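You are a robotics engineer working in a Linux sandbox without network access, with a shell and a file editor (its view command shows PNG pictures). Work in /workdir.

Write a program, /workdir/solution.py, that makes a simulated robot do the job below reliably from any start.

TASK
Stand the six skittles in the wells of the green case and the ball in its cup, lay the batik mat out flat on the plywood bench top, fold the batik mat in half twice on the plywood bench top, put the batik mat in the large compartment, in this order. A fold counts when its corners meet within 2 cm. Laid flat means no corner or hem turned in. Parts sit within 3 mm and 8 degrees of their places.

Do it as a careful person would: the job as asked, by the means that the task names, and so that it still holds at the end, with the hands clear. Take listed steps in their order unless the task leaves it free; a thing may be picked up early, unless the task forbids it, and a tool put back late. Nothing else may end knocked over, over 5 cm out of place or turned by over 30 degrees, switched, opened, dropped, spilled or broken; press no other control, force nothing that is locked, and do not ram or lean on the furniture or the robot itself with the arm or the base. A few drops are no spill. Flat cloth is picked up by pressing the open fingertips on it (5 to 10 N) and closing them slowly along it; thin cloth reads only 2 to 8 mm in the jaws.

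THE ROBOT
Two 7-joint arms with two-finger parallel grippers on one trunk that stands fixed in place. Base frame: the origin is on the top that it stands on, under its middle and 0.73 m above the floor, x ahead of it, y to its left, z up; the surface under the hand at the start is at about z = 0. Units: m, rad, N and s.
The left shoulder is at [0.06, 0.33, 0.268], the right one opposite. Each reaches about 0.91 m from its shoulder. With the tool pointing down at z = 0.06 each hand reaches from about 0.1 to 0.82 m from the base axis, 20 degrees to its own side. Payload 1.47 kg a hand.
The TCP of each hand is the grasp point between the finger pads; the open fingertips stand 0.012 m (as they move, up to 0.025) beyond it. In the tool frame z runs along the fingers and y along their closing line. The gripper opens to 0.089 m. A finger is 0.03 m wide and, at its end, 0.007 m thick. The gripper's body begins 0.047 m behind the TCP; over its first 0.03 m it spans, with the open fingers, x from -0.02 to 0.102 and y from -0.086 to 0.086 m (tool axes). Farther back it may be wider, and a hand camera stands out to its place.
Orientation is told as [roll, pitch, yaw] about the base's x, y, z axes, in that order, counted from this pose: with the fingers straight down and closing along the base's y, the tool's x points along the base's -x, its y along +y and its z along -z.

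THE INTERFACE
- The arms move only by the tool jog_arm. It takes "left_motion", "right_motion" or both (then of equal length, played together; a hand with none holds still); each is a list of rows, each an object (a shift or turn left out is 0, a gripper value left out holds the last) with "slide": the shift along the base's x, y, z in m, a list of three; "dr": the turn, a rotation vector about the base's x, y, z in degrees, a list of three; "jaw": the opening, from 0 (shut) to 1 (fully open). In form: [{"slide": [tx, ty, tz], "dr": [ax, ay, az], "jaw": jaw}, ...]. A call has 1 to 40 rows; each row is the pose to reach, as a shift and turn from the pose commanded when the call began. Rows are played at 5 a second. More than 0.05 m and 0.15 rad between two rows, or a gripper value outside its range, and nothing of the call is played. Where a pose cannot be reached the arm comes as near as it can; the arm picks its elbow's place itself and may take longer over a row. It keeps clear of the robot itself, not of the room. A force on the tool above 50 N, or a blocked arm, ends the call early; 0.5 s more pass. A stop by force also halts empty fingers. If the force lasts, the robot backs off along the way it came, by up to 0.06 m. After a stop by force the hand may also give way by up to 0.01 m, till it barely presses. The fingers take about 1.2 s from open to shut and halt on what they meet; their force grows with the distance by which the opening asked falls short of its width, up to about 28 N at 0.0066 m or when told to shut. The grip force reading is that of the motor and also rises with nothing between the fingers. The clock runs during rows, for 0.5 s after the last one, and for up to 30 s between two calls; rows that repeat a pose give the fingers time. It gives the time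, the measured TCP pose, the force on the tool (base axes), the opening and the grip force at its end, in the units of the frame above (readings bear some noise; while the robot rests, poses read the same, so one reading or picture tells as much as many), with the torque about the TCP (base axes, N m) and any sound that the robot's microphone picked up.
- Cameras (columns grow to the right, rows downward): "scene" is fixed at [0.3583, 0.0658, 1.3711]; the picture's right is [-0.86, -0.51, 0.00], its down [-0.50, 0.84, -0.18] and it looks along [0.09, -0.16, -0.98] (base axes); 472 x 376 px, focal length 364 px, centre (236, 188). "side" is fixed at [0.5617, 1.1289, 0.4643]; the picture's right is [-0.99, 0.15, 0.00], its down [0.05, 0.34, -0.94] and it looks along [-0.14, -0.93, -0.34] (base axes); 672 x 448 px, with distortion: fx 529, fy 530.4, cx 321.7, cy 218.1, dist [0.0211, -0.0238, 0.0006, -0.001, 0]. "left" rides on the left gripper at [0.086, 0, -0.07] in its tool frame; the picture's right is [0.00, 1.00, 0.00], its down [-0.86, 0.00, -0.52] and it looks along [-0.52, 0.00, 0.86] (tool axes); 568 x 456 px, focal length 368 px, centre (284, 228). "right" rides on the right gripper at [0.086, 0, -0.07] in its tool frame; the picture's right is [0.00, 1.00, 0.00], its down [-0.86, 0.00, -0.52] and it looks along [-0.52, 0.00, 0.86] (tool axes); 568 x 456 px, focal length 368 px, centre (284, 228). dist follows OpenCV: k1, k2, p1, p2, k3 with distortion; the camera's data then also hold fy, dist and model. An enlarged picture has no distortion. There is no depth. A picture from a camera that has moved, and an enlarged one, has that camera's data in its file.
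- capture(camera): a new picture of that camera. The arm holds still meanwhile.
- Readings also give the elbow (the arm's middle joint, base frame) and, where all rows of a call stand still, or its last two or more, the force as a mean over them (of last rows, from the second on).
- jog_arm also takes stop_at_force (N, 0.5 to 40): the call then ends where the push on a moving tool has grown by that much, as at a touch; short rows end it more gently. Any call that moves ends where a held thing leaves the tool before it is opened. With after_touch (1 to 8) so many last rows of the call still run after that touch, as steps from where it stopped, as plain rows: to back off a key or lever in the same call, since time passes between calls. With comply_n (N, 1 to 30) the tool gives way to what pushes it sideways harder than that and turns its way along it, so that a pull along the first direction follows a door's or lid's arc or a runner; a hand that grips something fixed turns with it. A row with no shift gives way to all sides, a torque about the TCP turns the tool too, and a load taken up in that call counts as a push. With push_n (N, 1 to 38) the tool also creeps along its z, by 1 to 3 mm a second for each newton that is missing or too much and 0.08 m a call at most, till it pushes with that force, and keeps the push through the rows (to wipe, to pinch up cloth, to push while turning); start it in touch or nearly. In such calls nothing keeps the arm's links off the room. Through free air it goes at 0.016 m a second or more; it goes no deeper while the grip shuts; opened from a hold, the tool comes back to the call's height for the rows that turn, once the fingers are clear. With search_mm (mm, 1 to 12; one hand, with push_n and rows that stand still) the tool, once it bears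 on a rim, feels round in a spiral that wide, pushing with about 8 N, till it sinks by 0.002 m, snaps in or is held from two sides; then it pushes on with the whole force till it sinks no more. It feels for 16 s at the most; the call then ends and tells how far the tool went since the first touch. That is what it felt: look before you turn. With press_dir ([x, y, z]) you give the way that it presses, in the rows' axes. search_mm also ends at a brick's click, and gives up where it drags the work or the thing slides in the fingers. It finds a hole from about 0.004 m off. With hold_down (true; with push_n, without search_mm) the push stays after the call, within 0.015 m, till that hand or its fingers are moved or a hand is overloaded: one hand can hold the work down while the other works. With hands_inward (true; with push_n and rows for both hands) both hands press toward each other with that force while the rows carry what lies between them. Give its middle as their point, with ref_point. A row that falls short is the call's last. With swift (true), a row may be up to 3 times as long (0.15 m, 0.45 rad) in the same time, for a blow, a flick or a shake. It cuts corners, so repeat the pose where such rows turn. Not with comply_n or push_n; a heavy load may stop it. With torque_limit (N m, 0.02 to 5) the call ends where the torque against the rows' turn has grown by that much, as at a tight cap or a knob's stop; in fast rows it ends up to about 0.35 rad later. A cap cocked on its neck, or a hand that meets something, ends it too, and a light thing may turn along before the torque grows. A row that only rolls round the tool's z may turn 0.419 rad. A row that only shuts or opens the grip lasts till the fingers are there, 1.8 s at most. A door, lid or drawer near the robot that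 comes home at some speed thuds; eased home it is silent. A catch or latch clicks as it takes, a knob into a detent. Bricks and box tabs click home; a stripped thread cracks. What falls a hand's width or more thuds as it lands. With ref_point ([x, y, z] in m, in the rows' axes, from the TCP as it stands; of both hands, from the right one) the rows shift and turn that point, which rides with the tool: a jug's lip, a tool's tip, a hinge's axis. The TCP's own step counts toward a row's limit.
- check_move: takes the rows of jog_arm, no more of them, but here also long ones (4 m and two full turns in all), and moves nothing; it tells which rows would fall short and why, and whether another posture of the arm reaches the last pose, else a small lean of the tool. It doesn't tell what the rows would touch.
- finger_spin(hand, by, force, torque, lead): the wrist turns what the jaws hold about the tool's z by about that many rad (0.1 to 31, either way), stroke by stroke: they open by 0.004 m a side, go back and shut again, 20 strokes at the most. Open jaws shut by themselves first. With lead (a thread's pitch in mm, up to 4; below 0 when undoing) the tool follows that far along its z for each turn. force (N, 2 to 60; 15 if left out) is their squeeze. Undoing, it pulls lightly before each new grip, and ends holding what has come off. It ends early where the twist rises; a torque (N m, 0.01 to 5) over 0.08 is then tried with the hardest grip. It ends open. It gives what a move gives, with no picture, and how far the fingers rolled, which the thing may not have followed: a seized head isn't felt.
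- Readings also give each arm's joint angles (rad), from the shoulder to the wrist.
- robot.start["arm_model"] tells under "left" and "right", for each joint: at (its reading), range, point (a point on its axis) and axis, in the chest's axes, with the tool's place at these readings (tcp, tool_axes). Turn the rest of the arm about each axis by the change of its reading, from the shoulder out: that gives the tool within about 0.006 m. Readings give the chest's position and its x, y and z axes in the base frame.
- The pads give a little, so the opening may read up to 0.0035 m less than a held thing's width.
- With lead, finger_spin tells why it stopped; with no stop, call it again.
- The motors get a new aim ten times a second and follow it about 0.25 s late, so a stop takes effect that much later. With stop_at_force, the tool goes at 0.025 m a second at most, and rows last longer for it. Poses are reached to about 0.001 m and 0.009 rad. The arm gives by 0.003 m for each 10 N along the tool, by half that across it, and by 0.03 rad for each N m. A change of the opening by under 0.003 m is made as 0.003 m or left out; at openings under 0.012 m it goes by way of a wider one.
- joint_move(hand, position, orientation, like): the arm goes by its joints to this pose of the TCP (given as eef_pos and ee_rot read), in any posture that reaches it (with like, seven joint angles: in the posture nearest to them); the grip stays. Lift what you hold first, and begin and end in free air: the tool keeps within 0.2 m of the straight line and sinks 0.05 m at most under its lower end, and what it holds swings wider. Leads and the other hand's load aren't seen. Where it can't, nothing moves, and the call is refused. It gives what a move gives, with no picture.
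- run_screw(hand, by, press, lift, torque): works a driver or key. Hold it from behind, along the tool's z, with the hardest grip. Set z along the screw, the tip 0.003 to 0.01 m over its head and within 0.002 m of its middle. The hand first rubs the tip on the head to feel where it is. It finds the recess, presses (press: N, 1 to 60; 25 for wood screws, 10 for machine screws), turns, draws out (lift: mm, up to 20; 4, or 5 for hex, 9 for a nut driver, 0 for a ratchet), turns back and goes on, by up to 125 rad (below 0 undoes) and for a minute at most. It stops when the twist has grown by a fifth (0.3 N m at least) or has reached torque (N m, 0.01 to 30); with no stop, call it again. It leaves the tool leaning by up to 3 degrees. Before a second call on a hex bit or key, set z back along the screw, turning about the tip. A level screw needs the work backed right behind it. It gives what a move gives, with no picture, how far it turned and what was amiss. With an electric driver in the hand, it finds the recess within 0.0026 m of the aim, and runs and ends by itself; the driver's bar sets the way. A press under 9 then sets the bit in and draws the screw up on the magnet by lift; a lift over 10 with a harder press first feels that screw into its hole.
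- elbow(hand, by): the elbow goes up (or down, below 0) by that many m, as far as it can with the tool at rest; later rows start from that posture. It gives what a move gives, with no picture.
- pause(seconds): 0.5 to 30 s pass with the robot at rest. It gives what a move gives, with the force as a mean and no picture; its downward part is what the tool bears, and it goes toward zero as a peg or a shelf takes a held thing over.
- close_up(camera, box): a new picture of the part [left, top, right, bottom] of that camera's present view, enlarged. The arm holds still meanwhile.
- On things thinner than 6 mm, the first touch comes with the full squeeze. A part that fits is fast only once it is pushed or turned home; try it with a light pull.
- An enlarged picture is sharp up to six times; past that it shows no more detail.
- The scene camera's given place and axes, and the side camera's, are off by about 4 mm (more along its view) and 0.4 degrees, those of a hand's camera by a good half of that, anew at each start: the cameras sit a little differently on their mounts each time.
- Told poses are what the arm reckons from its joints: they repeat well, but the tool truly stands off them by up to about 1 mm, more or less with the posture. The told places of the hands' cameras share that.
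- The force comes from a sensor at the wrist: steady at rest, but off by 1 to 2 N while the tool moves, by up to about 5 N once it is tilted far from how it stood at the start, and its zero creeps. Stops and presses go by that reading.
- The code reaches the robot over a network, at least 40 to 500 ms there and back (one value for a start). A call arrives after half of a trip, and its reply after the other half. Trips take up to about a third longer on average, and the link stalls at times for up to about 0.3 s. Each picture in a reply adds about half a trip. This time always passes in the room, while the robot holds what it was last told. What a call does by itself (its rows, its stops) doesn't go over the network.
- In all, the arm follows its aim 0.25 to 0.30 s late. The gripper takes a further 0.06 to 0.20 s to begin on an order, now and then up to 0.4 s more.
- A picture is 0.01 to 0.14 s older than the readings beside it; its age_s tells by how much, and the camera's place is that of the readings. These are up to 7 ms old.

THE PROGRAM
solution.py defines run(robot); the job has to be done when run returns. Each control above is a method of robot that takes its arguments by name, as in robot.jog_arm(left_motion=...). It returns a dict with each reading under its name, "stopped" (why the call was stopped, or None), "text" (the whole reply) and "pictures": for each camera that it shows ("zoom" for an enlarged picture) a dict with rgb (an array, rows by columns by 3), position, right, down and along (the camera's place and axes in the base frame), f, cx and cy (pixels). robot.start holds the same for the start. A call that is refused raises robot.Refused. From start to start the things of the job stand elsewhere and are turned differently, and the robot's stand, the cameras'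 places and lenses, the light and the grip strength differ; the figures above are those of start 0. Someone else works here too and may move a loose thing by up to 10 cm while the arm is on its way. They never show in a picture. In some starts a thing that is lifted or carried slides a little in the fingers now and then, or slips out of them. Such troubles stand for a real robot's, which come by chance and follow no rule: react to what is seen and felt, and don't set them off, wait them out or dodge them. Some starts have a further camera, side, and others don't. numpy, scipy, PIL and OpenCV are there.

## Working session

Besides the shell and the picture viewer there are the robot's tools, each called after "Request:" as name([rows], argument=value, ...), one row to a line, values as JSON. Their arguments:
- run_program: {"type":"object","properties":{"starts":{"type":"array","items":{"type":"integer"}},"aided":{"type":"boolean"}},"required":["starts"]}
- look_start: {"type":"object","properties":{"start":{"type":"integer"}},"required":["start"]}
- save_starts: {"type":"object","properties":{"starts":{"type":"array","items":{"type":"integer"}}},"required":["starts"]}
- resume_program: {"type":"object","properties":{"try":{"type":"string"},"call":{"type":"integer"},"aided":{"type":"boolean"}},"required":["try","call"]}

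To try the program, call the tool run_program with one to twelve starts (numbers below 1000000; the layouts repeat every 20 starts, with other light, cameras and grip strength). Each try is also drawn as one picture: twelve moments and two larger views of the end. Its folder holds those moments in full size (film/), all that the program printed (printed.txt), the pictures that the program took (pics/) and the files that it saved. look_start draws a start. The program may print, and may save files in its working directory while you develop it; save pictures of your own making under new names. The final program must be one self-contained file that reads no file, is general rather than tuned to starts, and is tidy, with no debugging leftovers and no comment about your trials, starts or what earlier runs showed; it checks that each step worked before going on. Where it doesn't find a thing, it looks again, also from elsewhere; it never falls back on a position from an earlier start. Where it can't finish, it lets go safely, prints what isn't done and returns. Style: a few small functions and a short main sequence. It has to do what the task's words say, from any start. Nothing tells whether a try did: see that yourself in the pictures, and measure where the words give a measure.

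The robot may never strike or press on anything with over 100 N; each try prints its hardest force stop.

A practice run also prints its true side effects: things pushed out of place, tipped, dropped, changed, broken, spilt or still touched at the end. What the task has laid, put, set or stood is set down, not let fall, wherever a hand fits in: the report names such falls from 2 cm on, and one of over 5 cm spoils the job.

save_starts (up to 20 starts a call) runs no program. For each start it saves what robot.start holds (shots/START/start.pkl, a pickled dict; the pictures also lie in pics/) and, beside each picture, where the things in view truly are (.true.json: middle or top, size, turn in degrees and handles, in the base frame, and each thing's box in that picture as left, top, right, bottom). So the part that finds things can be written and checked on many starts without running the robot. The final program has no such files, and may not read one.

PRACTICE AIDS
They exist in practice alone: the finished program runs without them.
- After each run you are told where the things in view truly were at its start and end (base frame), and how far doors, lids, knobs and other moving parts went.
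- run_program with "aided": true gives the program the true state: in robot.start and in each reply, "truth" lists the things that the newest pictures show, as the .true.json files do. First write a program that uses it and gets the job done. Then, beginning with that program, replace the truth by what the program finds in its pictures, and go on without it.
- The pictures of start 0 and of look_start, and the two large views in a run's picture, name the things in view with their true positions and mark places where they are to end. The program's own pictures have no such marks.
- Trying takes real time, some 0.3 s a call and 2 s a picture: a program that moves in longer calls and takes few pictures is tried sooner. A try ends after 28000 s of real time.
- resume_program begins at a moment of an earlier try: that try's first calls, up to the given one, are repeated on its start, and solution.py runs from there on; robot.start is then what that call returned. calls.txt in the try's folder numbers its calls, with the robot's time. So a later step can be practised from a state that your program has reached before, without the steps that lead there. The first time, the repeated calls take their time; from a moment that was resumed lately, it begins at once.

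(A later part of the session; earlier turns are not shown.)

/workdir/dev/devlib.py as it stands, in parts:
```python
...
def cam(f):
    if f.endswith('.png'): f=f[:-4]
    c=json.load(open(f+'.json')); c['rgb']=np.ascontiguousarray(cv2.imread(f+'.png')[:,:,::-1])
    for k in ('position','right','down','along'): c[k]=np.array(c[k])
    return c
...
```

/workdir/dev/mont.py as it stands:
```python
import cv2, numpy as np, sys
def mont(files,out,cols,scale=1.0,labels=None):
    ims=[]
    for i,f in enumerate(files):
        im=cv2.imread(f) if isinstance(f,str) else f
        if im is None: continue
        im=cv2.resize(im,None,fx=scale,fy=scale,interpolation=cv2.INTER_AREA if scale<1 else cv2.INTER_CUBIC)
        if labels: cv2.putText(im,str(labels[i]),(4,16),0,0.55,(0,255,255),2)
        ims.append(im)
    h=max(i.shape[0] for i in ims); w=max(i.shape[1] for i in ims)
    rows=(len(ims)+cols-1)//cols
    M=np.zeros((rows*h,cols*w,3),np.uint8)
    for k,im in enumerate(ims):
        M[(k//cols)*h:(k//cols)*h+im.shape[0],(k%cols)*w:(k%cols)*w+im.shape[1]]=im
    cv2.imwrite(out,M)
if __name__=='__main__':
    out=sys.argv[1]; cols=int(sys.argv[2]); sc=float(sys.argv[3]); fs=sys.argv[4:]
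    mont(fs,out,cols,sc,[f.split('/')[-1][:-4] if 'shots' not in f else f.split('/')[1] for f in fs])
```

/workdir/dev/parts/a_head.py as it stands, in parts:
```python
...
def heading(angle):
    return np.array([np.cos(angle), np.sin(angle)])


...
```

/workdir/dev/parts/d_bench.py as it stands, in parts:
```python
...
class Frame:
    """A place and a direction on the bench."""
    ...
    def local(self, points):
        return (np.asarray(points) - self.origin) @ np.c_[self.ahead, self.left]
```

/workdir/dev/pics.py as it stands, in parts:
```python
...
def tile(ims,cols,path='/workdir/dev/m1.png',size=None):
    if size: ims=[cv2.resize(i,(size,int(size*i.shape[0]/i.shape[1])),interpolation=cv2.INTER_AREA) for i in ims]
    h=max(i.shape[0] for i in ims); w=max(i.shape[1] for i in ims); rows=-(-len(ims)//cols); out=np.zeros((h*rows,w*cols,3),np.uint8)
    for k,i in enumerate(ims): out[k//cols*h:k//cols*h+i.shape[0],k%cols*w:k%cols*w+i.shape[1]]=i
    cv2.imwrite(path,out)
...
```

```bash
cd /workdir/dev; cat parts/c_view.py parts/d_bench.py parts/f_matview.py
```

```text
# ---------------------------------------------------------------- pictures

def project(picture, points):
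    d = np.asarray(points) - picture["position"]
    depth = np.maximum(d @ picture["along"], 1e-3)
    return np.stack([picture["cx"] - 0.5 + picture["f"] * (d @ picture["right"]) / depth,
                     picture["cy"] - 0.5 + picture["f"] * (d @ picture["down"]) / depth], -1)


def sight(picture, pixels):
    """The rays through pixels, not of unit length."""
    pixels = np.asarray(pixels, float) + 0.5 - (picture["cx"], picture["cy"])
    return picture["along"] + (pixels[..., :1] * picture["right"] + pixels[..., 1:] * picture["down"]) / picture["f"]


def on_level(picture, pixels, z):
    rays = sight(picture, pixels)
    return picture["position"][:2] + rays[..., :2] * (z - picture["position"][2]) / np.minimum(rays[..., 2:], -1e-3)


def sample(image, pixels):
    pixels = np.asarray(pixels)
    return ndimage.map_coordinates(image, [pixels[..., 1], pixels[..., 0]], order=1, cval=np.nan)


def disc(radius):
    return cv2.getStructuringElement(cv2.MORPH_ELLIPSE, (2 * int(radius) + 1,) * 2)


def tints(picture):
    """Blue over red and blue over green as logarithms, both zero on the plywood; and the brightness."""
    smooth = cv2.GaussianBlur(picture["rgb"].astype(np.float32), (0, 0), 0.7)
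    log = np.log(smooth + 6)
    u, v, light = log[..., 2] - log[..., 0], log[..., 2] - log[..., 1], smooth.max(-1)
    rows, columns = np.indices(u.shape)
    x, y = np.moveaxis(on_level(picture, np.stack([columns, rows], -1), 0.0), -1, 0)
    warm = (x > 0.1) & (x < 1.0) & (abs(y) < 0.35) & (u < -0.2) & (u > -1.1) & (v < -0.1) & (v > u) & (light > 45)
    if warm.sum() < 500:
        return u + 0.55, v + 0.36, light
    counts, edges = np.histogram(u[warm], 36, (-1.1, -0.2))
    wood = warm & (abs(u - edges[counts.argmax()] - 0.0125) < 0.05)
    return u - np.median(u[wood]), v - np.median(v[wood]), light


class Plan:
    """A picture redrawn as a map of a level plane: columns run along x, rows along y."""

    def __init__(self, picture, middle, half, z=0.002, cell=0.001):
        self.cell, self.origin = cell, np.asarray(middle[:2]) - half
        steps = np.arange(int(2 * half / cell)) * cell
        x, y = np.meshgrid(self.origin[0] + steps, self.origin[1] + steps)
        self.pixels = project(picture, np.stack([x, y, np.full_like(x, z)], -1)).astype(np.float32)
        self.u, self.v, self.light = (self.redraw(image) for image in tints(picture))
        self.seen = self.light > 0

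    def redraw(self, image):
        return cv2.remap(image.astype(np.float32), self.pixels, None, cv2.INTER_LINEAR)

    def places(self, cells):
        return self.origin + np.asarray(cells) * self.cell

    def read(self, image, places):
        return sample(image.astype(np.float32, copy=False), (np.asarray(places) - self.origin) / self.cell)


# ---------------------------------------------------------------- the bench

class Bench(Plan):
    """The free part of the bench top, from the scene camera."""

    def __init__(self, rig, picture):
        super().__init__(picture, (0.5, 0.0), 0.7, z=0.005, cell=0.004)
        self.arms = rig.arms
        wood = ((abs(self.u) < 0.12) & (abs(self.v) < 0.1) & (self.light > 30)).astype(np.uint8)
        wood = cv2.morphologyEx(wood, cv2.MORPH_OPEN, disc(5))
        x, y = np.moveaxis(self.places(np.indices(wood.shape)[::-1].transpose(1, 2, 0)), -1, 0)
        free = cv2.fillConvexPoly(np.zeros_like(wood), cv2.convexHull(cv2.findNonZero(wood)), 1)
        free &= (x > 0.125) & (y > WALL_Y) & (y < rig.arms["left"].shoulder[1] + 0.04)
        coloured = ((self.u > 0.25) & (self.v < 0.33 * self.u) & (self.light > 20)).astype(np.uint8)
        for blob in cv2.findContours(cv2.morphologyEx(coloured, cv2.MORPH_OPEN, disc(2)),
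                                     cv2.RETR_EXTERNAL, cv2.CHAIN_APPROX_SIMPLE)[0]:
            cv2.fillConvexPoly(free, cv2.convexHull(blob), 0)
        self.room = ndimage.distance_transform_edt(free) * self.cell

    def room_at(self, places):
        return np.nan_to_num(self.read(self.room, np.atleast_2d(places)))

    def site(self, cover, grips, angles):
        """The frame (origin, ahead) with most room for the points in cover and easy reach to those in grips."""
        x, y, angle = (g.ravel() for g in np.meshgrid(np.arange(0.2, 0.65, 0.01), np.arange(-0.35, 0.25, 0.01),
                                                      np.radians(angles)))
        origin, ahead = np.c_[x, y], heading(angle).T
        margin = np.full(len(x), 0.06)
        for a, b in cover:
            margin = np.minimum(margin, self.room_at(origin + a * ahead + b * left_of(ahead.T).T) - 0.02)
        for hand, points in grips.items():
            for a, b in points:
                place = origin + a * ahead + b * left_of(ahead.T).T
                reach = self.arms[hand].radius(place)
                margin = np.minimum.reduce([margin, reach - 0.25, 0.69 - reach, place[:, 1] - WALL_Y - 0.11])
        best = np.argmax(margin - 0.005 * abs(angle - np.radians(np.mean(angles))))
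        log("site", origin[best], np.degrees(angle[best]), "margin", margin[best])
        return Frame(origin[best], ahead[best])


class Frame:
    """A place and a direction on the bench."""

    def __init__(self, origin, ahead):
        self.origin, self.ahead, self.left = np.asarray(origin, float), unit(ahead), left_of(unit(ahead))

    def __call__(self, ahead, left):
        return self.origin + ahead * self.ahead + left * self.left

    def local(self, points):
        return (np.asarray(points) - self.origin) @ np.c_[self.ahead, self.left]


# ---------------------------------------------------------------- seeing the mat

LONG, SHORT = 0.41, 0.29              # the mat's sides


class Spot:
    """A point on the mat's outline and the direction into the cloth from it."""

    def __init__(self, tip, inward, score=0.0, alone=False):
        self.tip, self.inward, self.score, self.alone = tip, unit(inward), score, alone
        self.clean = score > 0.8 and alone


class MatView(Plan):
    """The mat in one picture: its outline and the corners that lie on the bare bench."""

    def __init__(self, picture, middle, half=0.35):
        super().__init__(picture, middle, half)
        self.outline, self.corners = None, []
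        indigo = (self.u > 0.5) & (self.v > 0.42) & (self.v > 0.5 * self.u) & (self.light > 12)
        indigo = cv2.morphologyEx(indigo.astype(np.uint8), cv2.MORPH_OPEN, disc(1))
        if indigo.sum() < 200:
            return
        self.blue = np.clip(self.u / np.percentile(self.u[indigo > 0], 70), 0, 1.1)
        green = (self.u > 0.2) & (self.v < 0.3 * self.u)
        printed = (cv2.dilate(indigo, disc(16)) > 0) & (abs(self.u) > 0.12) & ~green & (self.light > 35)
        printed = cv2.erode(cv2.morphologyEx(printed.astype(np.uint8) | indigo, cv2.MORPH_CLOSE, disc(3)), disc(3))
        cloth = (printed > 0) | (self.blue > 0.5) & (cv2.dilate(indigo, disc(2)) > 0)
        cloth = cv2.morphologyEx(cloth.astype(np.uint8), cv2.MORPH_CLOSE, disc(5))
        outlines = cv2.findContours(cloth, cv2.RETR_EXTERNAL, cv2.CHAIN_APPROX_NONE)[0]
        outlines = [o for o in outlines if cv2.contourArea(o) > 1500 and self.patterned(o)]
        if outlines:
            best = max(outlines, key=cv2.contourArea)
            self.mask = cv2.drawContours(np.zeros_like(indigo), [best], -1, 1, -1)
            self.outline = self.places(best[::-1, 0])
            self.area = self.mask.sum() * self.cell ** 2
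            self.middle = self.places(ndimage.center_of_mass(self.mask)[::-1])
            self.whole = not (self.mask & ~ndimage.binary_erosion(self.seen, iterations=4)).any()
            self.corners = self.find_corners()

    def patterned(self, outline):
        inside = cv2.drawContours(np.zeros(self.u.shape, np.uint8), [outline], -1, 1, -1) > 0
        return (self.u[inside] < 0).mean() > 0.02

    def hem(self, start, along, inward, reach=0.03):
        """How clearly (0 to 1) a hem with its cream line runs from start along a direction."""
        stations = start + np.arange(0.012, reach, 0.003)[:, None] * along
        depths = np.arange(-0.005, 0.0155, 0.001)
        profile = np.nan_to_num(self.read(self.blue, stations[:, None] + depths[:, None] * inward))
        dip = np.max([np.minimum(profile[:, k - 3], profile[:, k + 3]) - profile[:, k] for k in range(9, 18)], 0)
        return float(np.mean(np.clip(dip / 0.2, 0, 1) * (profile[:, 7:9].max(1) > 0.65)))

    def alone(self, tip, a, b):
        """Whether the bench is bare beside both hems of a corner, where the fingers come down."""
        steps, offs = np.arange(0, 0.046, 0.005)[:, None, None], np.array([0.007, 0.013, 0.019])[:, None]
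        beside = np.r_[tip + steps * a - offs * left_of(a), tip + steps * b + offs * left_of(b)]
        return np.nan_to_num(self.read(self.mask, beside)).mean() < 0.06

    def find_corners(self):
        """The mat's own corners on the outline, the best first."""
        ring, n = self.outline, len(self.outline)
        back, ahead = np.roll(ring, 16, 0) - ring, np.roll(ring, -16, 0) - ring
        inner = np.arctan2(ahead[:, 0] * back[:, 1] - ahead[:, 1] * back[:, 0], (ahead * back).sum(1)) % (2 * np.pi)
        found = []
        for i in np.flatnonzero((inner < 2.2) & (inner == ndimage.minimum_filter1d(inner, 25, mode="wrap"))):
            sides = [ring[(i + way * np.arange(4, 24)) % n] for way in (1, -1)]
            ways = [np.linalg.svd(side - side.mean(0))[2][0] for side in sides]
            a, b = (way * np.sign(way @ (side[-1] - side[0])) for way, side in zip(ways, sides))
            if not 0.6 < (bearing(b) - bearing(a)) % (2 * np.pi) < 2.1:
                continue
            tip = sides[0].mean(0) + a * np.linalg.solve(np.c_[a, -b], sides[1].mean(0) - sides[0].mean(0))[0]
            score = min(self.hem(tip, a, left_of(a)), self.hem(tip, b, -left_of(b)))
            if score > 0.3 and gap(tip, ring[i]) < 0.007 and not any(gap(tip, c.tip) < 0.01 for c in found):
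                found.append(Spot(tip, a + b, score, self.alone(tip, a, b)))
        return sorted(found, key=lambda c: -c.score - c.alone)

    def spot(self, tip):
        """The corner at a point of the outline, or else that point with the way into the cloth."""
        for corner in self.corners:
            if gap(corner.tip, tip) < 0.012:
                return corner
        cells = self.places(np.argwhere(self.mask)[:, ::-1])
        return Spot(tip, cells[np.linalg.norm(cells - tip, axis=1) < 0.04].mean(0) - tip)

    def match(self, spot):
        """A spot that was seen in another picture, as it lies in this one; None if it isn't there."""
        if self.outline is None:
            return None
        near = self.outline[np.linalg.norm(self.outline - spot.tip, axis=1) < 0.03]
        same = [c for c in self.corners if gap(c.tip, spot.tip) < 0.03 and c.inward @ spot.inward > 0.8]
        if same:
            return min(same, key=lambda c: gap(c.tip, spot.tip))
        return self.spot(near[np.argmin(near @ spot.inward)]) if len(near) else None

    def match_side(self, spot):
        """A spot on a straight side of the mat that was seen in another picture, as it lies in this one."""
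        if self.outline is None:
            return None
        depth, along = ((self.outline - spot.tip) @ np.c_[spot.inward, left_of(spot.inward)]).T
        near = (abs(depth) < 0.03) & (abs(along) < 0.035)
        if near.sum() < 30:
            return None
        slope, shift = np.polyfit(along[near], depth[near], 1)
        return Spot(spot.tip + shift * spot.inward, spot.inward - slope * left_of(spot.inward))

    def rectangle(self):
        """The tightest rectangle round the mat: a frame with its long sides running left, and its half sides."""
        middle, sides, angle = cv2.minAreaRect(np.float32(self.outline * 1000))
        frame = Frame(np.array(middle) / 1000, heading(np.radians(angle + 90 * (sides[0] > sides[1]))))
        return frame, np.sort(sides) / 2000

    def shortfall(self):
        """How far the outline stays inside its rectangle, at most: at the corners and along the sides."""
        frame, half = self.rectangle()
        outline = frame.local(self.outline)
        corners = max(np.linalg.norm(outline - half * (i, j), axis=1).min() for i in (-1, 1) for j in (-1, 1))
        return corners, (half - abs(outline)).min(1).max()

    def lies_flat(self):
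        corners, sides = self.shortfall()
        return self.area > 0.96 * LONG * SHORT and corners < 0.015 and sides < 0.015

    def long_edges(self):
        """Pairs of corners with a long edge between them and the cloth to the left of it, the best first."""
        def flaw(a, b):
            along = bearing(b.tip - a.tip)
            return max(abs(wrap(bearing(a.inward) - along - 0.785)), abs(wrap(bearing(b.inward) - along - 2.356)))
        free = [c for c in self.corners if c.alone and c.score > 0.45]
        edges = [(a, b) for a in free for b in free if abs(gap(a.tip, b.tip) - LONG + 0.025) < 0.04 and flaw(a, b) < 0.55]
        return sorted(edges, key=lambda edge: flaw(*edge) - edge[0].score - edge[1].score)


def busyness(plan):
    """Large where small dark blue and light warm patches alternate, as in the mat's print."""
    shade, blue = (image - cv2.GaussianBlur(image, (0, 0), 2.5) for image in (np.log(plan.light + 10), plan.u))
    busy = np.sqrt(np.maximum(-shade * blue, 0))
    busy[cv2.dilate(((plan.u > 0.25) & (plan.v < 0.35 * plan.u) | ~plan.seen).astype(np.uint8), disc(2)) > 0] = 0
    return ndimage.percentile_filter(cv2.blur(busy, (3, 3)), 25, 21)


def spot_mat(picture):
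    """The middle of the mat in a whole scene picture, or None."""
    plan = Plan(picture, (0.5, 0.0), 0.65, z=0.01, cell=0.003)
    busy = busyness(plan)
    busy[:, :int((0.14 - plan.origin[0]) / plan.cell)] = 0
    labels = ndimage.label(busy > max(0.35 * busy.max(), 0.02))[0]
    best = labels.flat[busy.argmax()]
    return plan.places(ndimage.center_of_mass(labels == best)[::-1]) if best else None
```

```bash
cd /workdir/dev; cat parts/g_cloth.py parts/h_fold.py parts/z_dev.py; cat mk.sh main_cloth.py
```

```text
# ---------------------------------------------------------------- handling the mat

SIDE = {"left": 1, "right": -1}
OTHER = {"left": "right", "right": "left"}
TOUCH_Z = 0.026                       # height of the TCP when the shut fingertips are on the bench
RIGHT_ANGLE = np.pi / 2
LANDING = 0.8


class Pinch:
    """A small loop of cloth between the fingers, one of which comes down on the bench outside the mat.

    The fingers close along the way into the cloth; with a skew of 45 degrees, across one hem of a corner.
    camera is the side of the closing line that the hand's camera is on, 1 for left and -1 for right."""

    def __init__(self, spot, camera, skew=0.0, depth=0.034):
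        self.spot, self.camera, self.skew, self.depth = spot, camera, skew, depth

    @property
    def width(self):
        return self.depth + 0.009

    @property
    def across(self):
        return heading(bearing(self.spot.inward) + self.skew)

    @property
    def place(self):
        along_hem = 0.015 * heading(bearing(self.spot.inward) - self.skew) if self.skew else 0
        return self.spot.tip + (self.depth - self.width / 2) * self.across + along_hem

    def axes(self, inward=None):
        """The tool's axes when the way into the cloth points as given."""
        return tool(bearing(self.spot.inward if inward is None else inward) + self.skew + self.camera * RIGHT_ANGLE)

    def pose(self, z):
        return at(self.place, z), self.axes()


class Cloth:
    """Taking, carrying and letting go of the mat."""

    def __init__(self, rig):
        self.rig, self.held = rig, {}
        self.choose_sites()

    def choose_sites(self):
        bench = self.bench = Bench(self.rig, self.rig.picture("scene"))
        a, b = SHORT / 2 + 0.015, LONG / 2
        cover = [(i * a, j * b) for i in (-1, 0, 1) for j in (-1, -0.5, 0, 0.5, 1)]
        self.site = bench.site(cover, {hand: [(i * a, s * (b - 0.015)) for i in (-1, 1)] for hand, s in SIDE.items()},
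                               range(0, 65, 5))
        self.lanes = {}
        for hand, s in SIDE.items():
            cover = [(i * w, s * (0.24 - t)) for t, w in ((0, 0.03), (0.15, 0.07), (0.3, 0.1), (0.48, 0.06)) for i in (-1, 1)]
            self.lanes[hand] = bench.site(cover, {hand: [(0, s * 0.24), (0, -s * 0.2)], OTHER[hand]: [(0, -s * 0.17)]},
                                          range(-20, 31, 5))

    def look(self, around=None, radius=0.27):
        """The mat in an enlarged scene picture."""
        for _ in range(4):
            if around is None:
                around = spot_mat(self.rig.picture("scene"))
            if around is not None:
                view = MatView(self.rig.close_up(around, radius), around)
                show(view)
                if view.outline is not None and view.whole:
                    return view
                around, radius = None if view.outline is None else view.middle, max(radius, 0.27)
        raise Trouble("the mat is not to be seen")

    def reaches(self, hand, spot):
        return (0.24 < self.rig.arms[hand].radius(spot.tip) < 0.7 and spot.tip[1] > WALL_Y + 0.09
                and self.bench.room_at(spot.tip) > 0.035)

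    def twist(self, hand, pinch):
        return abs(self.rig.arms[hand].twist(pinch.place, bearing(pinch.axes()[:, 0])))

    def squeeze(self, pinches):
        """Press the open fingers on the bench and close them along it; tells which hands caught nothing."""
        rig = self.rig
        widths = {hand: pinch.width for hand, pinch in pinches.items()}
        rig.go(*({hand: pinch.pose(z) for hand, pinch in pinches.items()} for z in (0.055, TOUCH_Z + 0.002)),
               step=0.03, width=max(widths.values()))
        rig.jaws(widths, rest=2, push_n=7)
        for _ in range(5):
            if rig.jaws(dict.fromkeys(pinches, 0.0), rows=int(1 + max(map(rig.opening, pinches)) / 0.006), rest=2, push_n=7):
                break
        rig.move({hand: (at(rig.place(hand), 0.045), None) for hand in pinches})
        return [hand for hand in pinches if not self.holds(hand, 0.0014)]

    def holds(self, hand, least=0.0007):
        return least < self.rig.opening(hand) < 0.02

    def take(self, pinches, find=MatView.match):
        """Pinch up the mat at {hand: pinch}, as the hands' own cameras find the spots."""
        rig = self.rig
        for hand, pinch in pinches.items():
            if self.twist(hand, pinch) > 2.5:
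                pinch.camera *= -1
        rig.travel({hand: pinch.pose(0.12) for hand, pinch in pinches.items()},
                   {hand: [pinch.pose(z) for z in (0.02, 0.1, SAFE_Z)] for hand, pinch in pinches.items()}, 0.04)
        self.held.update(pinches)
        for _ in range(5):
            for hand, pinch in pinches.items():
                seen = find(MatView(rig.picture(hand), pinch.spot.tip, 0.13), pinch.spot)
                if seen is None:
                    raise Trouble("the mat is no longer where it was")
                log("take", hand, pinch.spot.tip, "->", seen.tip, round(np.degrees(bearing(seen.inward))), round(seen.score, 2), seen.alone)
                pinch.spot = seen
            pinches = {hand: pinches[hand] for hand in self.squeeze(pinches)}
            if not pinches:
                return
            rig.jaws(dict.fromkeys(pinches, 0.04))
            rig.rise(pinches, 0.12)
            for pinch in pinches.values():
                pinch.depth += 0.004
        raise Trouble("the mat could not be pinched")

    def carry(self, *waypoints, **options):
        self.rig.go(*waypoints, **options)
        if not all(map(self.holds, self.held)):
            raise Trouble("the mat slipped out of the fingers")

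    def let_go(self, *hands):
        """Open the fingers just over the bench and lift them out."""
        rig = self.rig
        if any(rig.place(hand)[2] > 0.045 for hand in hands):
            rig.move({hand: (at(rig.place(hand), 0.035), None) for hand in hands})
        rig.jaws({hand: self.held.pop(hand).width + 0.01 for hand in hands})
        rig.rise(hands, SAFE_Z)

    def span(self):
        return gap(self.rig.place("left"), self.rig.place("right"))

    def both(self, ahead, span, z, ways):
        """Both hands over the site. Each corner is turned as on a flat mat drawn ahead (1) or back (-1), or between."""
        site = self.site
        return {hand: (at(site(ahead, s * span / 2), z), self.held[hand].axes(-s * site.left - ways[hand] * site.ahead))
                for hand, s in SIDE.items()}

    def stretch(self, ways):
        """Lift the mat between both hands and draw them apart till it is taut; gives their distance."""
        span = min(self.span(), 0.42) - 0.02
        self.rig.rise(HANDS, 0.12)
        self.carry(self.both(0, span, 0.27, ways))
        self.rig.move(self.both(0, 0.48, 0.27, ways), stop_at_force=3)
        log("span", self.span()); true_mat()
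        return self.span()


class Spreading(Cloth):
    """Laying the mat out flat."""

    def trail(self, hand):
        """Let the mat hang from one hand and draw it out along the bench."""
        arm, lane, s = self.rig.arms[hand], self.lanes[hand], SIDE[hand]
        def pose(place, z, lean=0.0):
            return {hand: (at(place, z), tool(arm.outward(place), lean, arm.outward(place)))}
        self.rig.rise([hand], 0.16)
        self.held[hand].camera, self.held[hand].skew = s, 0.0
        self.carry(pose(lane.origin, 0.36, 0.2), pose(lane(0, -s * 0.2), 0.51, 0.8), pose(lane(0, s * 0.05), 0.27),
                   {hand: (at(lane(0, s * 0.24), 0.1), self.held[hand].axes(-s * lane.left))})
        return self.look(lane(0, 0))

    def lay(self, span, way, ways):
        """Draw the mat that hangs by its long edge down onto the site."""
        self.carry(self.both(-way * 0.16, span, 0.31, ways))
        self.carry(self.both(-way * 0.09, span, 0.26, ways), self.both(way * 0.135, span, 0.04, ways), step=0.03)

    def set_down(self):
        """After a mishap: draw out on the bench what the hands still hold, and take them away."""
        rig = self.rig
        for hand in [hand for hand in self.held if not self.holds(hand)]:
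            del self.held[hand]
            rig.jaws({hand: 0.05})
            rig.park(hand)
        if len(self.held) == 2:
            self.put_down(min(self.span(), 0.35), dict.fromkeys(HANDS, 0))
        elif self.held:
            self.trail(*self.held)
        if self.held:
            self.let_go(*self.held)
        rig.park(*HANDS)

    def put_down(self, span, ways):
        """Lay the mat down from both hands, its lower end pointing away from the robot."""
        self.rig.rise(HANDS, 0.12)
        self.carry(self.both(0.13, span, 0.28, ways))
        self.carry(self.both(0.07, span, 0.23, ways), self.both(-0.13, span, 0.045, ways), step=0.03)

    def first_pinch(self, view):
        """The hand and the pinch to begin with: a corner if one lies free, else a hem far from the middle."""
        order = np.argsort(-np.linalg.norm(view.outline - view.middle, axis=1))
        for spot in [c for c in view.corners if c.clean] + [view.spot(tip) for tip in view.outline[order[::20]]]:
            for hand in sorted(HANDS, key=lambda hand: self.rig.arms[hand].radius(spot.tip)):
                if self.reaches(hand, spot):
                    return hand, min((Pinch(spot, camera) for camera in (1, -1)), key=lambda p: self.twist(hand, p))
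        raise Trouble("no hem of the mat can be reached")

    def tail(self, view, holder):
        """The spot of a trailed mat that is to be taken next, and how far it lies from the holding hand."""
        hand = self.rig.place(holder)[:2]
        reach = np.linalg.norm(view.outline - hand, axis=1)
        corners = [c for c in view.corners if c.score > 0.8 and gap(c.tip, hand) > reach.max() - (0.1 if c.clean else 0.03)]
        spot = max(corners, key=lambda c: gap(c.tip, hand) + 0.1 * c.clean, default=None) or view.spot(view.outline[reach.argmax()])
        return spot, gap(spot.tip, hand)

    def take_peak(self, span):
        """With a diagonal held, lay the mat down so that its other corners stick out, and change to one."""
        self.put_down(span, dict.fromkeys(HANDS, 0))
        view = self.look(self.site(-0.04, 0))
        choices = [(gap(c.tip, self.rig.place(OTHER[hand])[:2]), hand, c) for c in view.corners for hand in HANDS
                   if c.score > 0.7 and self.reaches(hand, c) and self.site.local(c.tip)[0] > -0.05]
        choices = [choice for choice in choices if choice[0] > SHORT + 0.02]
        if choices:
            _, hand, corner = max(choices, key=lambda choice: choice[0] + 0.1 * choice[2].clean)
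            self.let_go(hand)
            self.take({hand: Pinch(corner, SIDE[hand])})
            return hand

    def find_edge(self, view):
        """Go from corner to corner till the hands hold the ends of a long edge, and lay the mat down by it."""
        holder, pinch = self.first_pinch(view)
        self.take({holder: pinch})
        for _ in range(5):
            tail, length = self.tail(self.trail(holder), holder)
            log("tail", tail.tip, tail.score, tail.alone, length)
            holder = OTHER[holder]
            self.take({holder: Pinch(tail, SIDE[holder])})
            if length > 0.35:
                way, ways = 1, dict.fromkeys(HANDS, 0)
                span = self.stretch(ways)
                if span > LONG + 0.005:
                    changed = self.take_peak(span - 0.03)
                    if changed:
                        holder, ways[changed] = changed, 1
                    span = self.stretch(ways)
                if abs(span - LONG + 0.03) < 0.035:
                    return self.lay(span - 0.015, way, ways)
                self.put_down(span - 0.03, ways)
            self.let_go(OTHER[holder])
            self.rig.park(OTHER[holder])
        raise Trouble("no edge of the mat could be found")

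    def edge_pinches(self, a, b):
        """Pinches across the hem for the corners of the edge a-b, which has the cloth on its left."""
        way = 1 if (b.tip - a.tip) @ self.site.left > 0 else -1
        spots = {"left": b, "right": a} if way > 0 else {"left": a, "right": b}
        if abs(unit(b.tip - a.tip) @ self.site.left) > 0.6 and all(self.reaches(*item) for item in spots.items()):
            return way, {hand: Pinch(spots[hand], way, -s * way * np.pi / 4, 0.026) for hand, s in SIDE.items()}

    def spread(self, view):
        """Take the mat by a long edge and lay it on the site."""
        edges = [edge for edge in (self.edge_pinches(a, b) for a, b in view.long_edges()) if edge]
        if edges:
            way, pinches = edges[0]
            self.take(pinches)
            ways = dict.fromkeys(HANDS, way)
            self.lay(self.stretch(ways) - 0.008, way, ways)
        else:
            self.find_edge(view)
        true_mat("laid")
        self.let_go(*HANDS)
        self.rig.park(*HANDS)


class Folding(Spreading):
    """Folding the flat mat and putting it away."""

    def sides(self, view):
        """The mat's rectangle, with ahead as near as can be to that of the site."""
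        frame, half = view.rectangle()
        return Frame(frame.origin, frame.ahead * np.sign(frame.ahead @ self.site.ahead)), half

    def turn_over(self, pinches, targets, find, low=0.033, sweep=0.04):
        """Take the mat at {hand: pinch} and lay those spots over onto {hand: spot}."""
        rig = self.rig
        guessed = {hand: pinch.spot.tip for hand, pinch in pinches.items()}
        self.take(pinches, find)
        targets = {hand: Spot(targets[hand].tip + pinch.spot.tip - guessed[hand], targets[hand].inward) for hand, pinch in pinches.items()}
        starts = {hand: rig.place(hand)[:2] for hand in pinches}

        def arc(*stations):
            waypoints = [{} for _ in stations]
            for hand, pinch in pinches.items():
                end = Pinch(targets[hand], -pinch.camera, -pinch.skew)
                end = (end.place + (LANDING * pinch.depth - end.depth + end.width / 2) * end.across, end.axes())
                for waypoint, (share, height) in zip(waypoints, stations):
                    waypoint[hand] = (at(starts[hand] + share * (end[0] - starts[hand]), low + height * gap(end[0], starts[hand])), end[1])
            return waypoints

        self.carry(*arc((0.2, 0.24), (0.5, 0.47), (0.72, 0.38)), step=0.025)
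        for hand, target in targets.items():
            seen = find(MatView(rig.picture(hand), target.tip, 0.13), target)
            log("target", hand, target.tip, "->", seen and seen.tip, seen and np.degrees(wrap(bearing(seen.inward) - bearing(target.inward))))
            if seen is not None:
                targets[hand] = Spot(seen.tip, target.inward)
        self.carry(*arc((0.9, 0.22), (1.0, 0.05), (1.0, 0.0)), step=0.02)
        true_mat("held"); rig.picture("right")
        rig.jaws(dict.fromkeys(pinches, 0.02))
        rig.go({hand: (rig.place(hand) + at(sweep * pinch.across, 0.004), None) for hand, pinch in pinches.items()}, step=0.01)
        self.held.clear()
        rig.rise(pinches, SAFE_Z)
        rig.park(*pinches)

    def fold_lengthwise(self, view):
        """Lay one long edge onto the other."""
        frame, (short, long) = self.sides(view)
        def corner(ahead, left):
            return Spot(frame(ahead * short, left * long), -ahead * frame.ahead - left * frame.left)
        def flaws(way):
            return -sum(view.spot(corner(way, s).tip).score for s in (1, -1))
        way = min((1, -1), key=flaws)
        self.turn_over({hand: Pinch(corner(way, s), way, -s * way * np.pi / 4, 0.026) for hand, s in SIDE.items()},
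                       {hand: corner(-way, s) for hand, s in SIDE.items()}, MatView.match)

    def fold_across(self, view):
        """Lay the right end of the folded mat onto its left end."""
        frame, (_, long) = self.sides(view)
        self.turn_over({"right": Pinch(Spot(frame(0, -long), frame.left), -1, depth=(0.026, 0.026, 0.034)[DEV["start"] % 3])},
                       {"right": Spot(frame(0, long), -frame.left)}, MatView.match_side, 0.042, (0.04, 0.001, 0.04)[DEV["start"] % 3])

    def put_away(self, view, place):
        """Take the folded mat by its last crease and lay it along the frame `place`."""
        rig, arm = self.rig, self.rig.arms["left"]
        frame, (_, long) = view.rectangle()
        inward = frame.left * np.sign(frame.left @ self.site.left)
        pinch = Pinch(Spot(frame.origin - long * inward, inward), -1, depth=0.04)
        self.take({"left": pinch}, MatView.match_side)
        drawn = place.ahead * np.sign(place.ahead @ (arm.shoulder[:2] - place.origin))
        pinch.camera = min((1, -1), key=lambda c: abs(arm.twist(place.origin, bearing(-drawn) + c * RIGHT_ANGLE)))
        def over(along, z):
            return {"left": arm.leaning(at(place.origin + along * drawn, z), pinch.axes(-drawn))}
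        self.carry({"left": (at(frame.origin + 0.06 * inward, 0.2), None)}, {"left": (at(frame.origin + 0.06 * inward, 0.32), None)})
        self.carry(over(-long - 0.01, 0.32), over(-long - 0.01, 2 * long + 0.005))
        self.carry(over(-long + 0.04, 2 * long - 0.035), over(long - 0.03, 0.045), step=0.025)
        self.let_go("left")
        rig.park("left")

# ================================================================ DEV
import pickle, os
np.set_printoptions(precision=3, suppress=True, linewidth=170)
DEV = {"n": 0, "truth": None, "rig": None}
def log(*a): print("  ", *a)
_order = Rig.order
def _dev_order(self, name, **k):
    DEV["n"] += 1
    r = _order(self, name, **k)
    if r.get("truth"): DEV["truth"] = r["truth"]
    if "left_eef_pos" in r:
        hs = [h for h in HANDS if h + "_motion" in k or k.get("hand") == h]
        extra = [l for l in r["text"].split("\n") if not l.startswith(("left_", "right_", "chest", "clock", "left joints", "right joints", "truth", "hardest", "stops so"))]
        print(f"#{DEV['n']} t{r['clock']} {name[:5]}", *[f"{h[0].upper()} {np.round(r[h+'_eef_pos'],3)} r{np.degrees(r[h+'_ee_rot']).round().astype(int)} F{r[h+'_ft_force']} o{r[h+'_opening']*1000:.1f} c{self.arms[h].clearance(self.joints(h)):.2f} s{self.arms[h].swivel(self.joints(h)):.1f}" for h in hs], *extra)
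    elif r.get("pictures"): print(f"#{DEV['n']} pic {k}")
    return r
Rig.order = _dev_order
def dev_rig(robot, start=None):
    if "arm_model" not in robot.start or "chest position" not in robot.start:
        base = pickle.load(open(f"/workdir/shots/{start or int(os.getcwd().split('start')[-1]) % 20}/start.pkl", "rb"))
        robot.start.setdefault("arm_model", base["arm_model"]); robot.start.setdefault("chest position", base["chest position"])
    if "scene" not in robot.start.setdefault("pictures", {}): robot.start["pictures"]["scene"] = robot.capture(camera="scene")["pictures"]["scene"]
    if "left_eef_pos" not in robot.start: robot.start.update({k: v for k, v in robot.pause(seconds=0.5).items() if k != "pictures"})
    DEV["truth"] = robot.start.get("truth"); DEV["start"] = int(os.getcwd().split("start")[-1]) if "start" in os.getcwd() else 0
    return Rig(robot)
def true_mat(tag=""):
    for t in DEV["truth"] or []:
        if "mat" in t["name"]:
            print("   MAT", tag, t["own_corners"], "open", t["lies_open"], "top", t["top_z"], {k: v for k, v in t.items() if k not in ("name", "own_corners", "lies_open", "top_z", "corners", "centre", "box")}); return np.array(t["own_corners"])
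def show(view, tag=""):
    log(tag, "area %.4f" % getattr(view, "area", 0), "whole", getattr(view, "whole", None), [(c.tip.round(3).tolist(), round(np.degrees(bearing(c.inward))), round(c.score, 2), bool(c.alone)) for c in view.corners]); true_mat()
def zoom(rig, cam, p, r):
    c = rig.scene if cam == "scene" else DEV.setdefault("side", None) or rig.picture("side")
    if cam == "side": DEV["side"] = c
    (u, v), w = project(c, np.array(p, float)), c["f"] * r / ((np.array(p) - c["position"]) @ c["along"])
    H, W = c["rgb"].shape[:2]
    return rig.order("close_up", camera=cam, box=[int(max(0, u - w * W / H)), int(max(0, v - w)), int(min(W, u + w * W / H)), int(min(H, v + w))])["pictures"]["zoom"]
def main(robot):
    import traceback, sys
    with open("log.txt", "w", buffering=1) as f:
        out, sys.stdout = sys.stdout, f
        try: note = work(robot)
        except Exception as e: traceback.print_exc(file=f); note = repr(e)
        sys.stdout = out
    print(note)
run = main
def true_compartment():
    import json
    t = [t for t in json.load(open(f"/workdir/shots/{DEV['start'] % 20}/pics/000_scene.true.json"))["things"] if "compartment" in t["name"]][0]
    return Frame(t["top"][:2], heading(np.radians(t["yaw"])))
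def shape(view, tag):
    f, half = view.rectangle(); c = true_mat(tag)
    log(tag, "sides", 2 * half, "area %.4f" % view.area, "short", np.round(view.shortfall(), 4), "corner gaps", None if c is None else np.sort([gap(a, b) for a in c for b in c])[4::2].round(3))
#!/bin/bash
# mk.sh main.py : solution = parts + dev hooks + given main
cd /workdir; cat dev/parts/[a-y]_*.py dev/parts/z_dev.py "$1" > solution.py; python3 -c "import ast;ast.parse(open('solution.py').read())"; date
def work(robot):
    rig = dev_rig(robot)
    rig.park("right", "left"); mat = Folding(rig); notes = []
    while rig.now["clock"] < 400 and len(notes) < 9:
        try:
            view = mat.look(radius=0.27 if notes else 0.2); shape(view, "look")
            if not view.lies_flat():
                notes.append("E" if any(mat.edge_pinches(*e) for e in view.long_edges()) else "S"); mat.spread(view); continue
            notes.append(f"flat@{rig.now['clock']:.0f}")
            for fold in (mat.fold_lengthwise, mat.fold_across):
                fold(view); view = mat.look(view.middle); shape(view, "fold"); c = true_mat()
                notes.append(str(np.sort([gap(a, b) for a in c for b in c])[4::2].round(3)[[1, 5][len(notes) > 0 and fold == mat.fold_across]]))
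            break
        except Trouble as t:
            log("Trouble", t); notes.append("T:" + str(t)[:60])
            try: mat.set_down()
            except Trouble as t: log("Trouble", t); notes.append("TT:" + str(t)[:60]); break
    return " ".join(notes)
```

```bash
cd /workdir; cat dev/devlib.py dev/pics.py | head -80; ls runs/003_start0/pics runs/002_start0/pics | head -80; python3 -c "
import json
for t in json.load(open('shots/0/pics/000_scene.true.json'))['things']: print(t)"
```

```text
import json, glob, os, pickle, sys
for _f in sorted(glob.glob('/workdir/dev/parts/[a-y]_*.py')): exec(compile(open(_f).read(),_f,'exec'))
np.set_printoptions(precision=4,suppress=True,linewidth=170)
from mont import mont
def cam(f):
    if f.endswith('.png'): f=f[:-4]
    c=json.load(open(f+'.json')); c['rgb']=np.ascontiguousarray(cv2.imread(f+'.png')[:,:,::-1])
    for k in ('position','right','down','along'): c[k]=np.array(c[k])
    return c
def drawmat(pic,v,corners=None):
    im=cv2.remap(pic['rgb'],v.pixels,None,cv2.INTER_LINEAR)[:,:,::-1].copy()
    px=lambda p:tuple(int(round(t)) for t in (p-v.origin)/v.cell)
    if v.outline is not None:
        cv2.polylines(im,[np.array([px(p) for p in v.outline])],True,(0,255,0),1)
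    im=im[::-1].copy(); H=im.shape[0]; fl=lambda p:(px(p)[0],H-1-px(p)[1])
    for c in (v.corners if corners is None else corners):
        cv2.circle(im,fl(c.tip),4,(0,0,255),1); cv2.line(im,fl(c.tip),fl(c.tip-0.02*c.inward),(0,0,255),1)
        cv2.putText(im,'%.2f %d'%(c.score,c.alone),fl(c.tip-0.03*c.inward),0,0.45,(0,0,255),1)
    return im
def log(*a): print("  ",*a)
class FakeRig:
    def __init__(s,start): s.arms={h:Arm(start,h) for h in HANDS}; s.scene=start['pictures']['scene']
def start(n): return pickle.load(open(f'/workdir/shots/{n}/start.pkl','rb'))
"""pics(run): list of (call index, file, following log lines)"""
from devlib import *
def pics(run):
    L=open(run+'/log.txt').read().split('\n'); files=sorted(f for f in glob.glob(run+'/pics/*.png') if '/000_' not in f)
    idx=[i for i,l in enumerate(L) if l.startswith('#') and ' pic ' in l]
    out=[]
    for i,f in zip(idx,files[len(files)-len(idx):]):
        j=i+1
        while j<len(L) and not L[j].startswith('#'): j+=1
        out.append((f,L[i:j]))
    return out
def tile(ims,cols,path='/workdir/dev/m1.png',size=None):
    if size: ims=[cv2.resize(i,(size,int(size*i.shape[0]/i.shape[1])),interpolation=cv2.INTER_AREA) for i in ims]
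    h=max(i.shape[0] for i in ims); w=max(i.shape[1] for i in ims); rows=-(-len(ims)//cols); out=np.zeros((h*rows,w*cols,3),np.uint8)
    for k,i in enumerate(ims): out[k//cols*h:k//cols*h+i.shape[0],k%cols*w:k%cols*w+i.shape[1]]=i
    cv2.imwrite(path,out)
def label(im,t): cv2.putText(im,t,(3,18),0,0.6,(0,255,255),2); return im
runs/002_start0/pics:
000_left.json
000_left.png
000_right.json
000_right.png
000_scene.json
000_scene.png
000_side.json
000_side.png
002_left.json
002_left.png
007_left.json
007_left.png
009_left.json
009_left.png
010_zoom.json
010_zoom.png
013_left.json
013_left.png
017_left.json
017_left.png
018_side.json
018_side.png
019_zoom.json
019_zoom.png
020_zoom.json
020_zoom.png

runs/003_start0/pics:
000_left.json
000_left.png
000_right.json
000_right.png
000_scene.json
000_scene.png
000_side.json
000_side.png
004_left.json
004_left.png
006_left.json
006_left.png
009_left.json
009_left.png
012_left.json
012_left.png
014_left.json
014_left.png
017_left.json
017_left.png
020_zoom.json
020_zoom.png
023_zoom.json
023_zoom.png
024_left.json
024_left.png
026_side.json
026_side.png
029_side.json
029_side.png
030_left.json
030_left.png
031_scene.json
031_scene.png
{'name': 'green game case', 'centre': [0.752, 0.179, 0.012], 'size': [0.27, 0.3, 0.024], 'yaw': 23.0, 'tilt': 0, 'foot_top_z': [0.0, 0.024], 'box': [86, 182, 173, 273]}
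{'name': 'red ball', 'centre': [0.829, 0.266, 0.02], 'size': [0.032, 0.032, 0.032], 'yaw': 23.0, 'tilt': 0, 'foot_top_z': [0.004, 0.036], 'box': [95, 232, 104, 240]}
{'name': 'wooden skittle', 'centre': [0.667, 0.149, 0.041], 'size': [0.024, 0.024, 0.074], 'yaw': 23.0, 'tilt': 0, 'foot_top_z': [0.004, 0.078], 'box': [148, 228, 158, 235]}
{'name': 'wooden skittle', 'centre': [0.727, 0.18, 0.041], 'size': [0.024, 0.024, 0.074], 'yaw': 23.0, 'tilt': 0, 'foot_top_z': [0.004, 0.078], 'box': [129, 226, 140, 233]}
{'name': 'wooden skittle', 'centre': [0.792, 0.201, 0.041], 'size': [0.024, 0.024, 0.074], 'yaw': 23.0, 'tilt': 0, 'foot_top_z': [0.004, 0.078], 'box': [110, 222, 122, 230]}
{'name': 'wooden skittle', 'centre': [0.636, 0.234, 0.041], 'size': [0.024, 0.024, 0.074], 'yaw': 23.0, 'tilt': 0, 'foot_top_z': [0.004, 0.078], 'box': [142, 252, 152, 259]}
{'name': 'wooden skittle', 'centre': [0.701, 0.255, 0.041], 'size': [0.024, 0.024, 0.074], 'yaw': 23.0, 'tilt': 0, 'foot_top_z': [0.004, 0.078], 'box': [123, 248, 134, 255]}
{'name': 'wooden skittle', 'centre': [0.762, 0.286, 0.041], 'size': [0.024, 0.024, 0.074], 'yaw': 23.0, 'tilt': 0, 'foot_top_z': [0.004, 0.078], 'box': [104, 247, 116, 254]}
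{'name': 'batik mat', 'centre': [0.32, 0.183, 0.023], 'corners': [[0.207, 0.194, 0.005], [0.249, 0.099, 0.005], [0.426, 0.185, 0.001], [0.359, 0.287, 0.019]], 'top_z': 0.079, 'own_corners': [[0.356, 0.086, 0.001], [0.202, 0.17, 0.005], [0.237, 0.152, 0.013], [0.426, 0.185, 0.001]], 'lies_open': 0.24, 'box': [198, 260, 260, 313]}
{'name': 'plywood bench top', 'top': [0.546, -0.058, 0.0], 'size': [1.18, 0.86], 'yaw': -180.0}
{'name': 'large compartment', 'top': [0.733, 0.224, 0.004], 'size': [0.26, 0.194], 'yaw': 23.0}
```

View /workdir/runs/003_start0/pics/006_left.png

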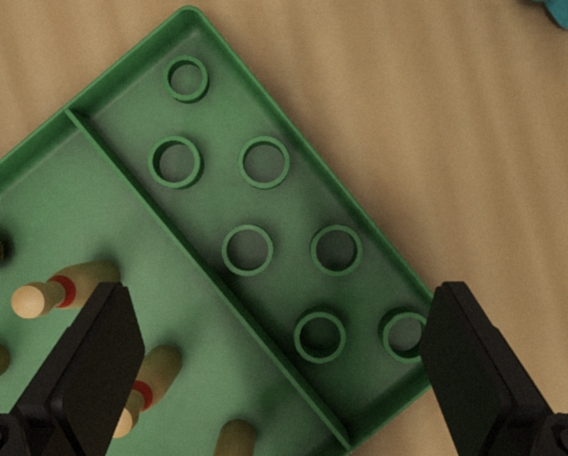

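View /workdir/start0/pics/000_scene.png

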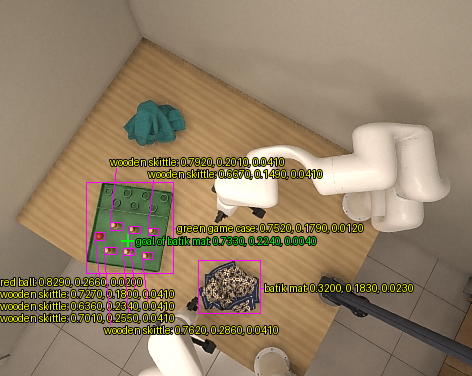

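```bash
cd /workdir/dev; cat > t.py <<'E'
from pics import *
ims=[]
for f in ['003_start0/pics/004_left','003_start0/pics/009_left','003_start0/pics/012_left','002_start0/pics/019_zoom']:
    c=cam('/workdir/runs/'+f); print(f,c['position'],c['along'],c['f'],c['rgb'].shape); ims.append(c['rgb'][:,:,::-1].copy())
tile(ims,2)
for n in range(20):
    T=json.load(open(f'/workdir/shots/{n}/pics/000_scene.true.json'))['things']
    case=[t for t in T if 'case' in t['name']][0]; F=Frame(case['centre'][:2],heading(np.radians(case['yaw'])))
    print(n,case['centre'][:2],case['yaw'],case['size'],[(t['name'][:1],*(F.local(t['centre'][:2])*1000).round().astype(int).tolist()) for t in T if 'skittle' in t['name'] or 'ball' in t['name']], {t['name'] for t in T}-{'green game case','red ball','wooden skittle','batik mat','plywood bench top','large compartment'})
E
python3 t.py
```

```text
003_start0/pics/004_left [0.7593 0.1801 0.3431] [-0.0174  0.0042 -0.9999] 368.1 (456, 568, 3)
003_start0/pics/009_left [0.707  0.0085 0.2136] [ 0.1476  0.4718 -0.8693] 368.1 (456, 568, 3)
003_start0/pics/012_left [0.6986 0.1747 0.2094] [-0.0362 -0.5297 -0.8474] 368.1 (456, 568, 3)
002_start0/pics/019_zoom [0.3583 0.0658 1.3711] [ 0.0938 -0.157  -0.9831] 1369.7 (376, 472, 3)
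0 [0.752, 0.179] 23.0 [0.27, 0.3, 0.024] [('r', 105, 50), ('w', -90, 6), ('w', -23, 11), ('w', 45, 5), ('w', -85, 96), ('w', -17, 90), ('w', 51, 95)] set()
1 [0.67, 0.118] -121.0 [0.27, 0.3, 0.024] [('r', 105, 50), ('w', -91, 5), ('w', -22, 10), ('w', 46, 5), ('w', -85, 95), ('w', -17, 90), ('w', 51, 95)] set()
2 [0.739, 0.164] 15.0 [0.27, 0.3, 0.024] [('r', 105, 49), ('w', -90, 5), ('w', -22, 10), ('w', 46, 5), ('w', -84, 96), ('w', -16, 90), ('w', 51, 95)] set()
3 [0.736, 0.163] 98.0 [0.27, 0.3, 0.024] [('r', 106, 49), ('w', -90, 6), ('w', -22, 10), ('w', 46, 5), ('w', -84, 96), ('w', -16, 90), ('w', 52, 95)] set()
4 [0.697, 0.163] 106.0 [0.27, 0.3, 0.024] [('r', 105, 51), ('w', -90, 5), ('w', -22, 9), ('w', 46, 5), ('w', -85, 94), ('w', -17, 90), ('w', 51, 96)] {'teal t-shirt'}
5 [0.713, 0.185] -62.0 [0.27, 0.3, 0.024] [('r', 105, 49), ('w', -90, 5), ('w', -22, 10), ('w', 46, 5), ('w', -84, 95), ('w', -17, 90), ('w', 52, 95)] set()
6 [0.662, 0.142] 123.0 [0.27, 0.3, 0.024] [('r', 105, 50), ('w', -90, 5), ('w', -22, 10), ('w', 46, 5), ('w', -85, 96), ('w', -17, 90), ('w', 52, 94)] set()
7 [0.729, 0.181] 165.0 [0.27, 0.3, 0.024] [('r', 104, 51), ('w', -90, 4), ('w', -22, 10), ('w', 46, 5), ('w', -86, 94), ('w', -18, 89), ('w', 50, 95)] set()
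8 [0.733, 0.167] 45.0 [0.27, 0.3, 0.024] [('r', 105, 50), ('w', -90, 6), ('w', -22, 11), ('w', 46, 5), ('w', -84, 95), ('w', -16, 90), ('w', 52, 95)] set()
9 [0.706, 0.209] -177.0 [0.27, 0.3, 0.024] [('r', 104, 51), ('w', -91, 5), ('w', -22, 10), ('w', 45, 6), ('w', -86, 95), ('w', -18, 90), ('w', 50, 96)] set()
10 [0.667, 0.127] 172.0 [0.27, 0.3, 0.024] [('r', 105, 50), ('w', -90, 5), ('w', -22, 10), ('w', 46, 4), ('w', -85, 94), ('w', -18, 89), ('w', 50, 95)] set()
11 [0.716, 0.14] 112.0 [0.27, 0.3, 0.024] [('r', 105, 49), ('w', -90, 5), ('w', -22, 10), ('w', 46, 5), ('w', -84, 96), ('w', -17, 90), ('w', 51, 95)] set()
12 [0.732, 0.229] -179.0 [0.27, 0.3, 0.024] [('r', 105, 50), ('w', -90, 5), ('w', -22, 10), ('w', 46, 5), ('w', -85, 95), ('w', -17, 90), ('w', 51, 95)] set()
13 [0.62, 0.161] 134.0 [0.27, 0.3, 0.024] [('r', 104, 51), ('w', -91, 4), ('w', -22, 10), ('w', 46, 6), ('w', -86, 94), ('w', -18, 90), ('w', 51, 96)] set()
14 [0.658, 0.127] 77.0 [0.27, 0.3, 0.024] [('r', 105, 50), ('w', -90, 6), ('w', -22, 10), ('w', 46, 5), ('w', -85, 95), ('w', -17, 91), ('w', 52, 95)] set()
15 [0.739, 0.152] 3.0 [0.27, 0.3, 0.024] [('r', 106, 50), ('w', -90, 6), ('w', -21, 10), ('w', 46, 5), ('w', -84, 96), ('w', -16, 90), ('w', 52, 94)] set()
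16 [0.733, 0.18] 58.0 [0.27, 0.3, 0.024] [('r', 104, 50), ('w', -90, 4), ('w', -22, 10), ('w', 46, 5), ('w', -86, 94), ('w', -17, 90), ('w', 50, 95)] set()
17 [0.738, 0.163] 5.0 [0.27, 0.3, 0.024] [('r', 106, 49), ('w', -90, 5), ('w', -22, 10), ('w', 46, 4), ('w', -84, 96), ('w', -16, 90), ('w', 51, 95)] set()
18 [0.695, 0.176] 118.0 [0.27, 0.3, 0.024] [('r', 105, 50), ('w', -90, 5), ('w', -22, 10), ('w', 46, 5), ('w', -85, 95), ('w', -17, 89), ('w', 51, 95)] set()
19 [0.66, 0.146] 166.0 [0.27, 0.3, 0.024] [('r', 105, 51), ('w', -90, 4), ('w', -22, 10), ('w', 46, 5), ('w', -85, 94), ('w', -17, 90), ('w', 51, 95)] set()
```

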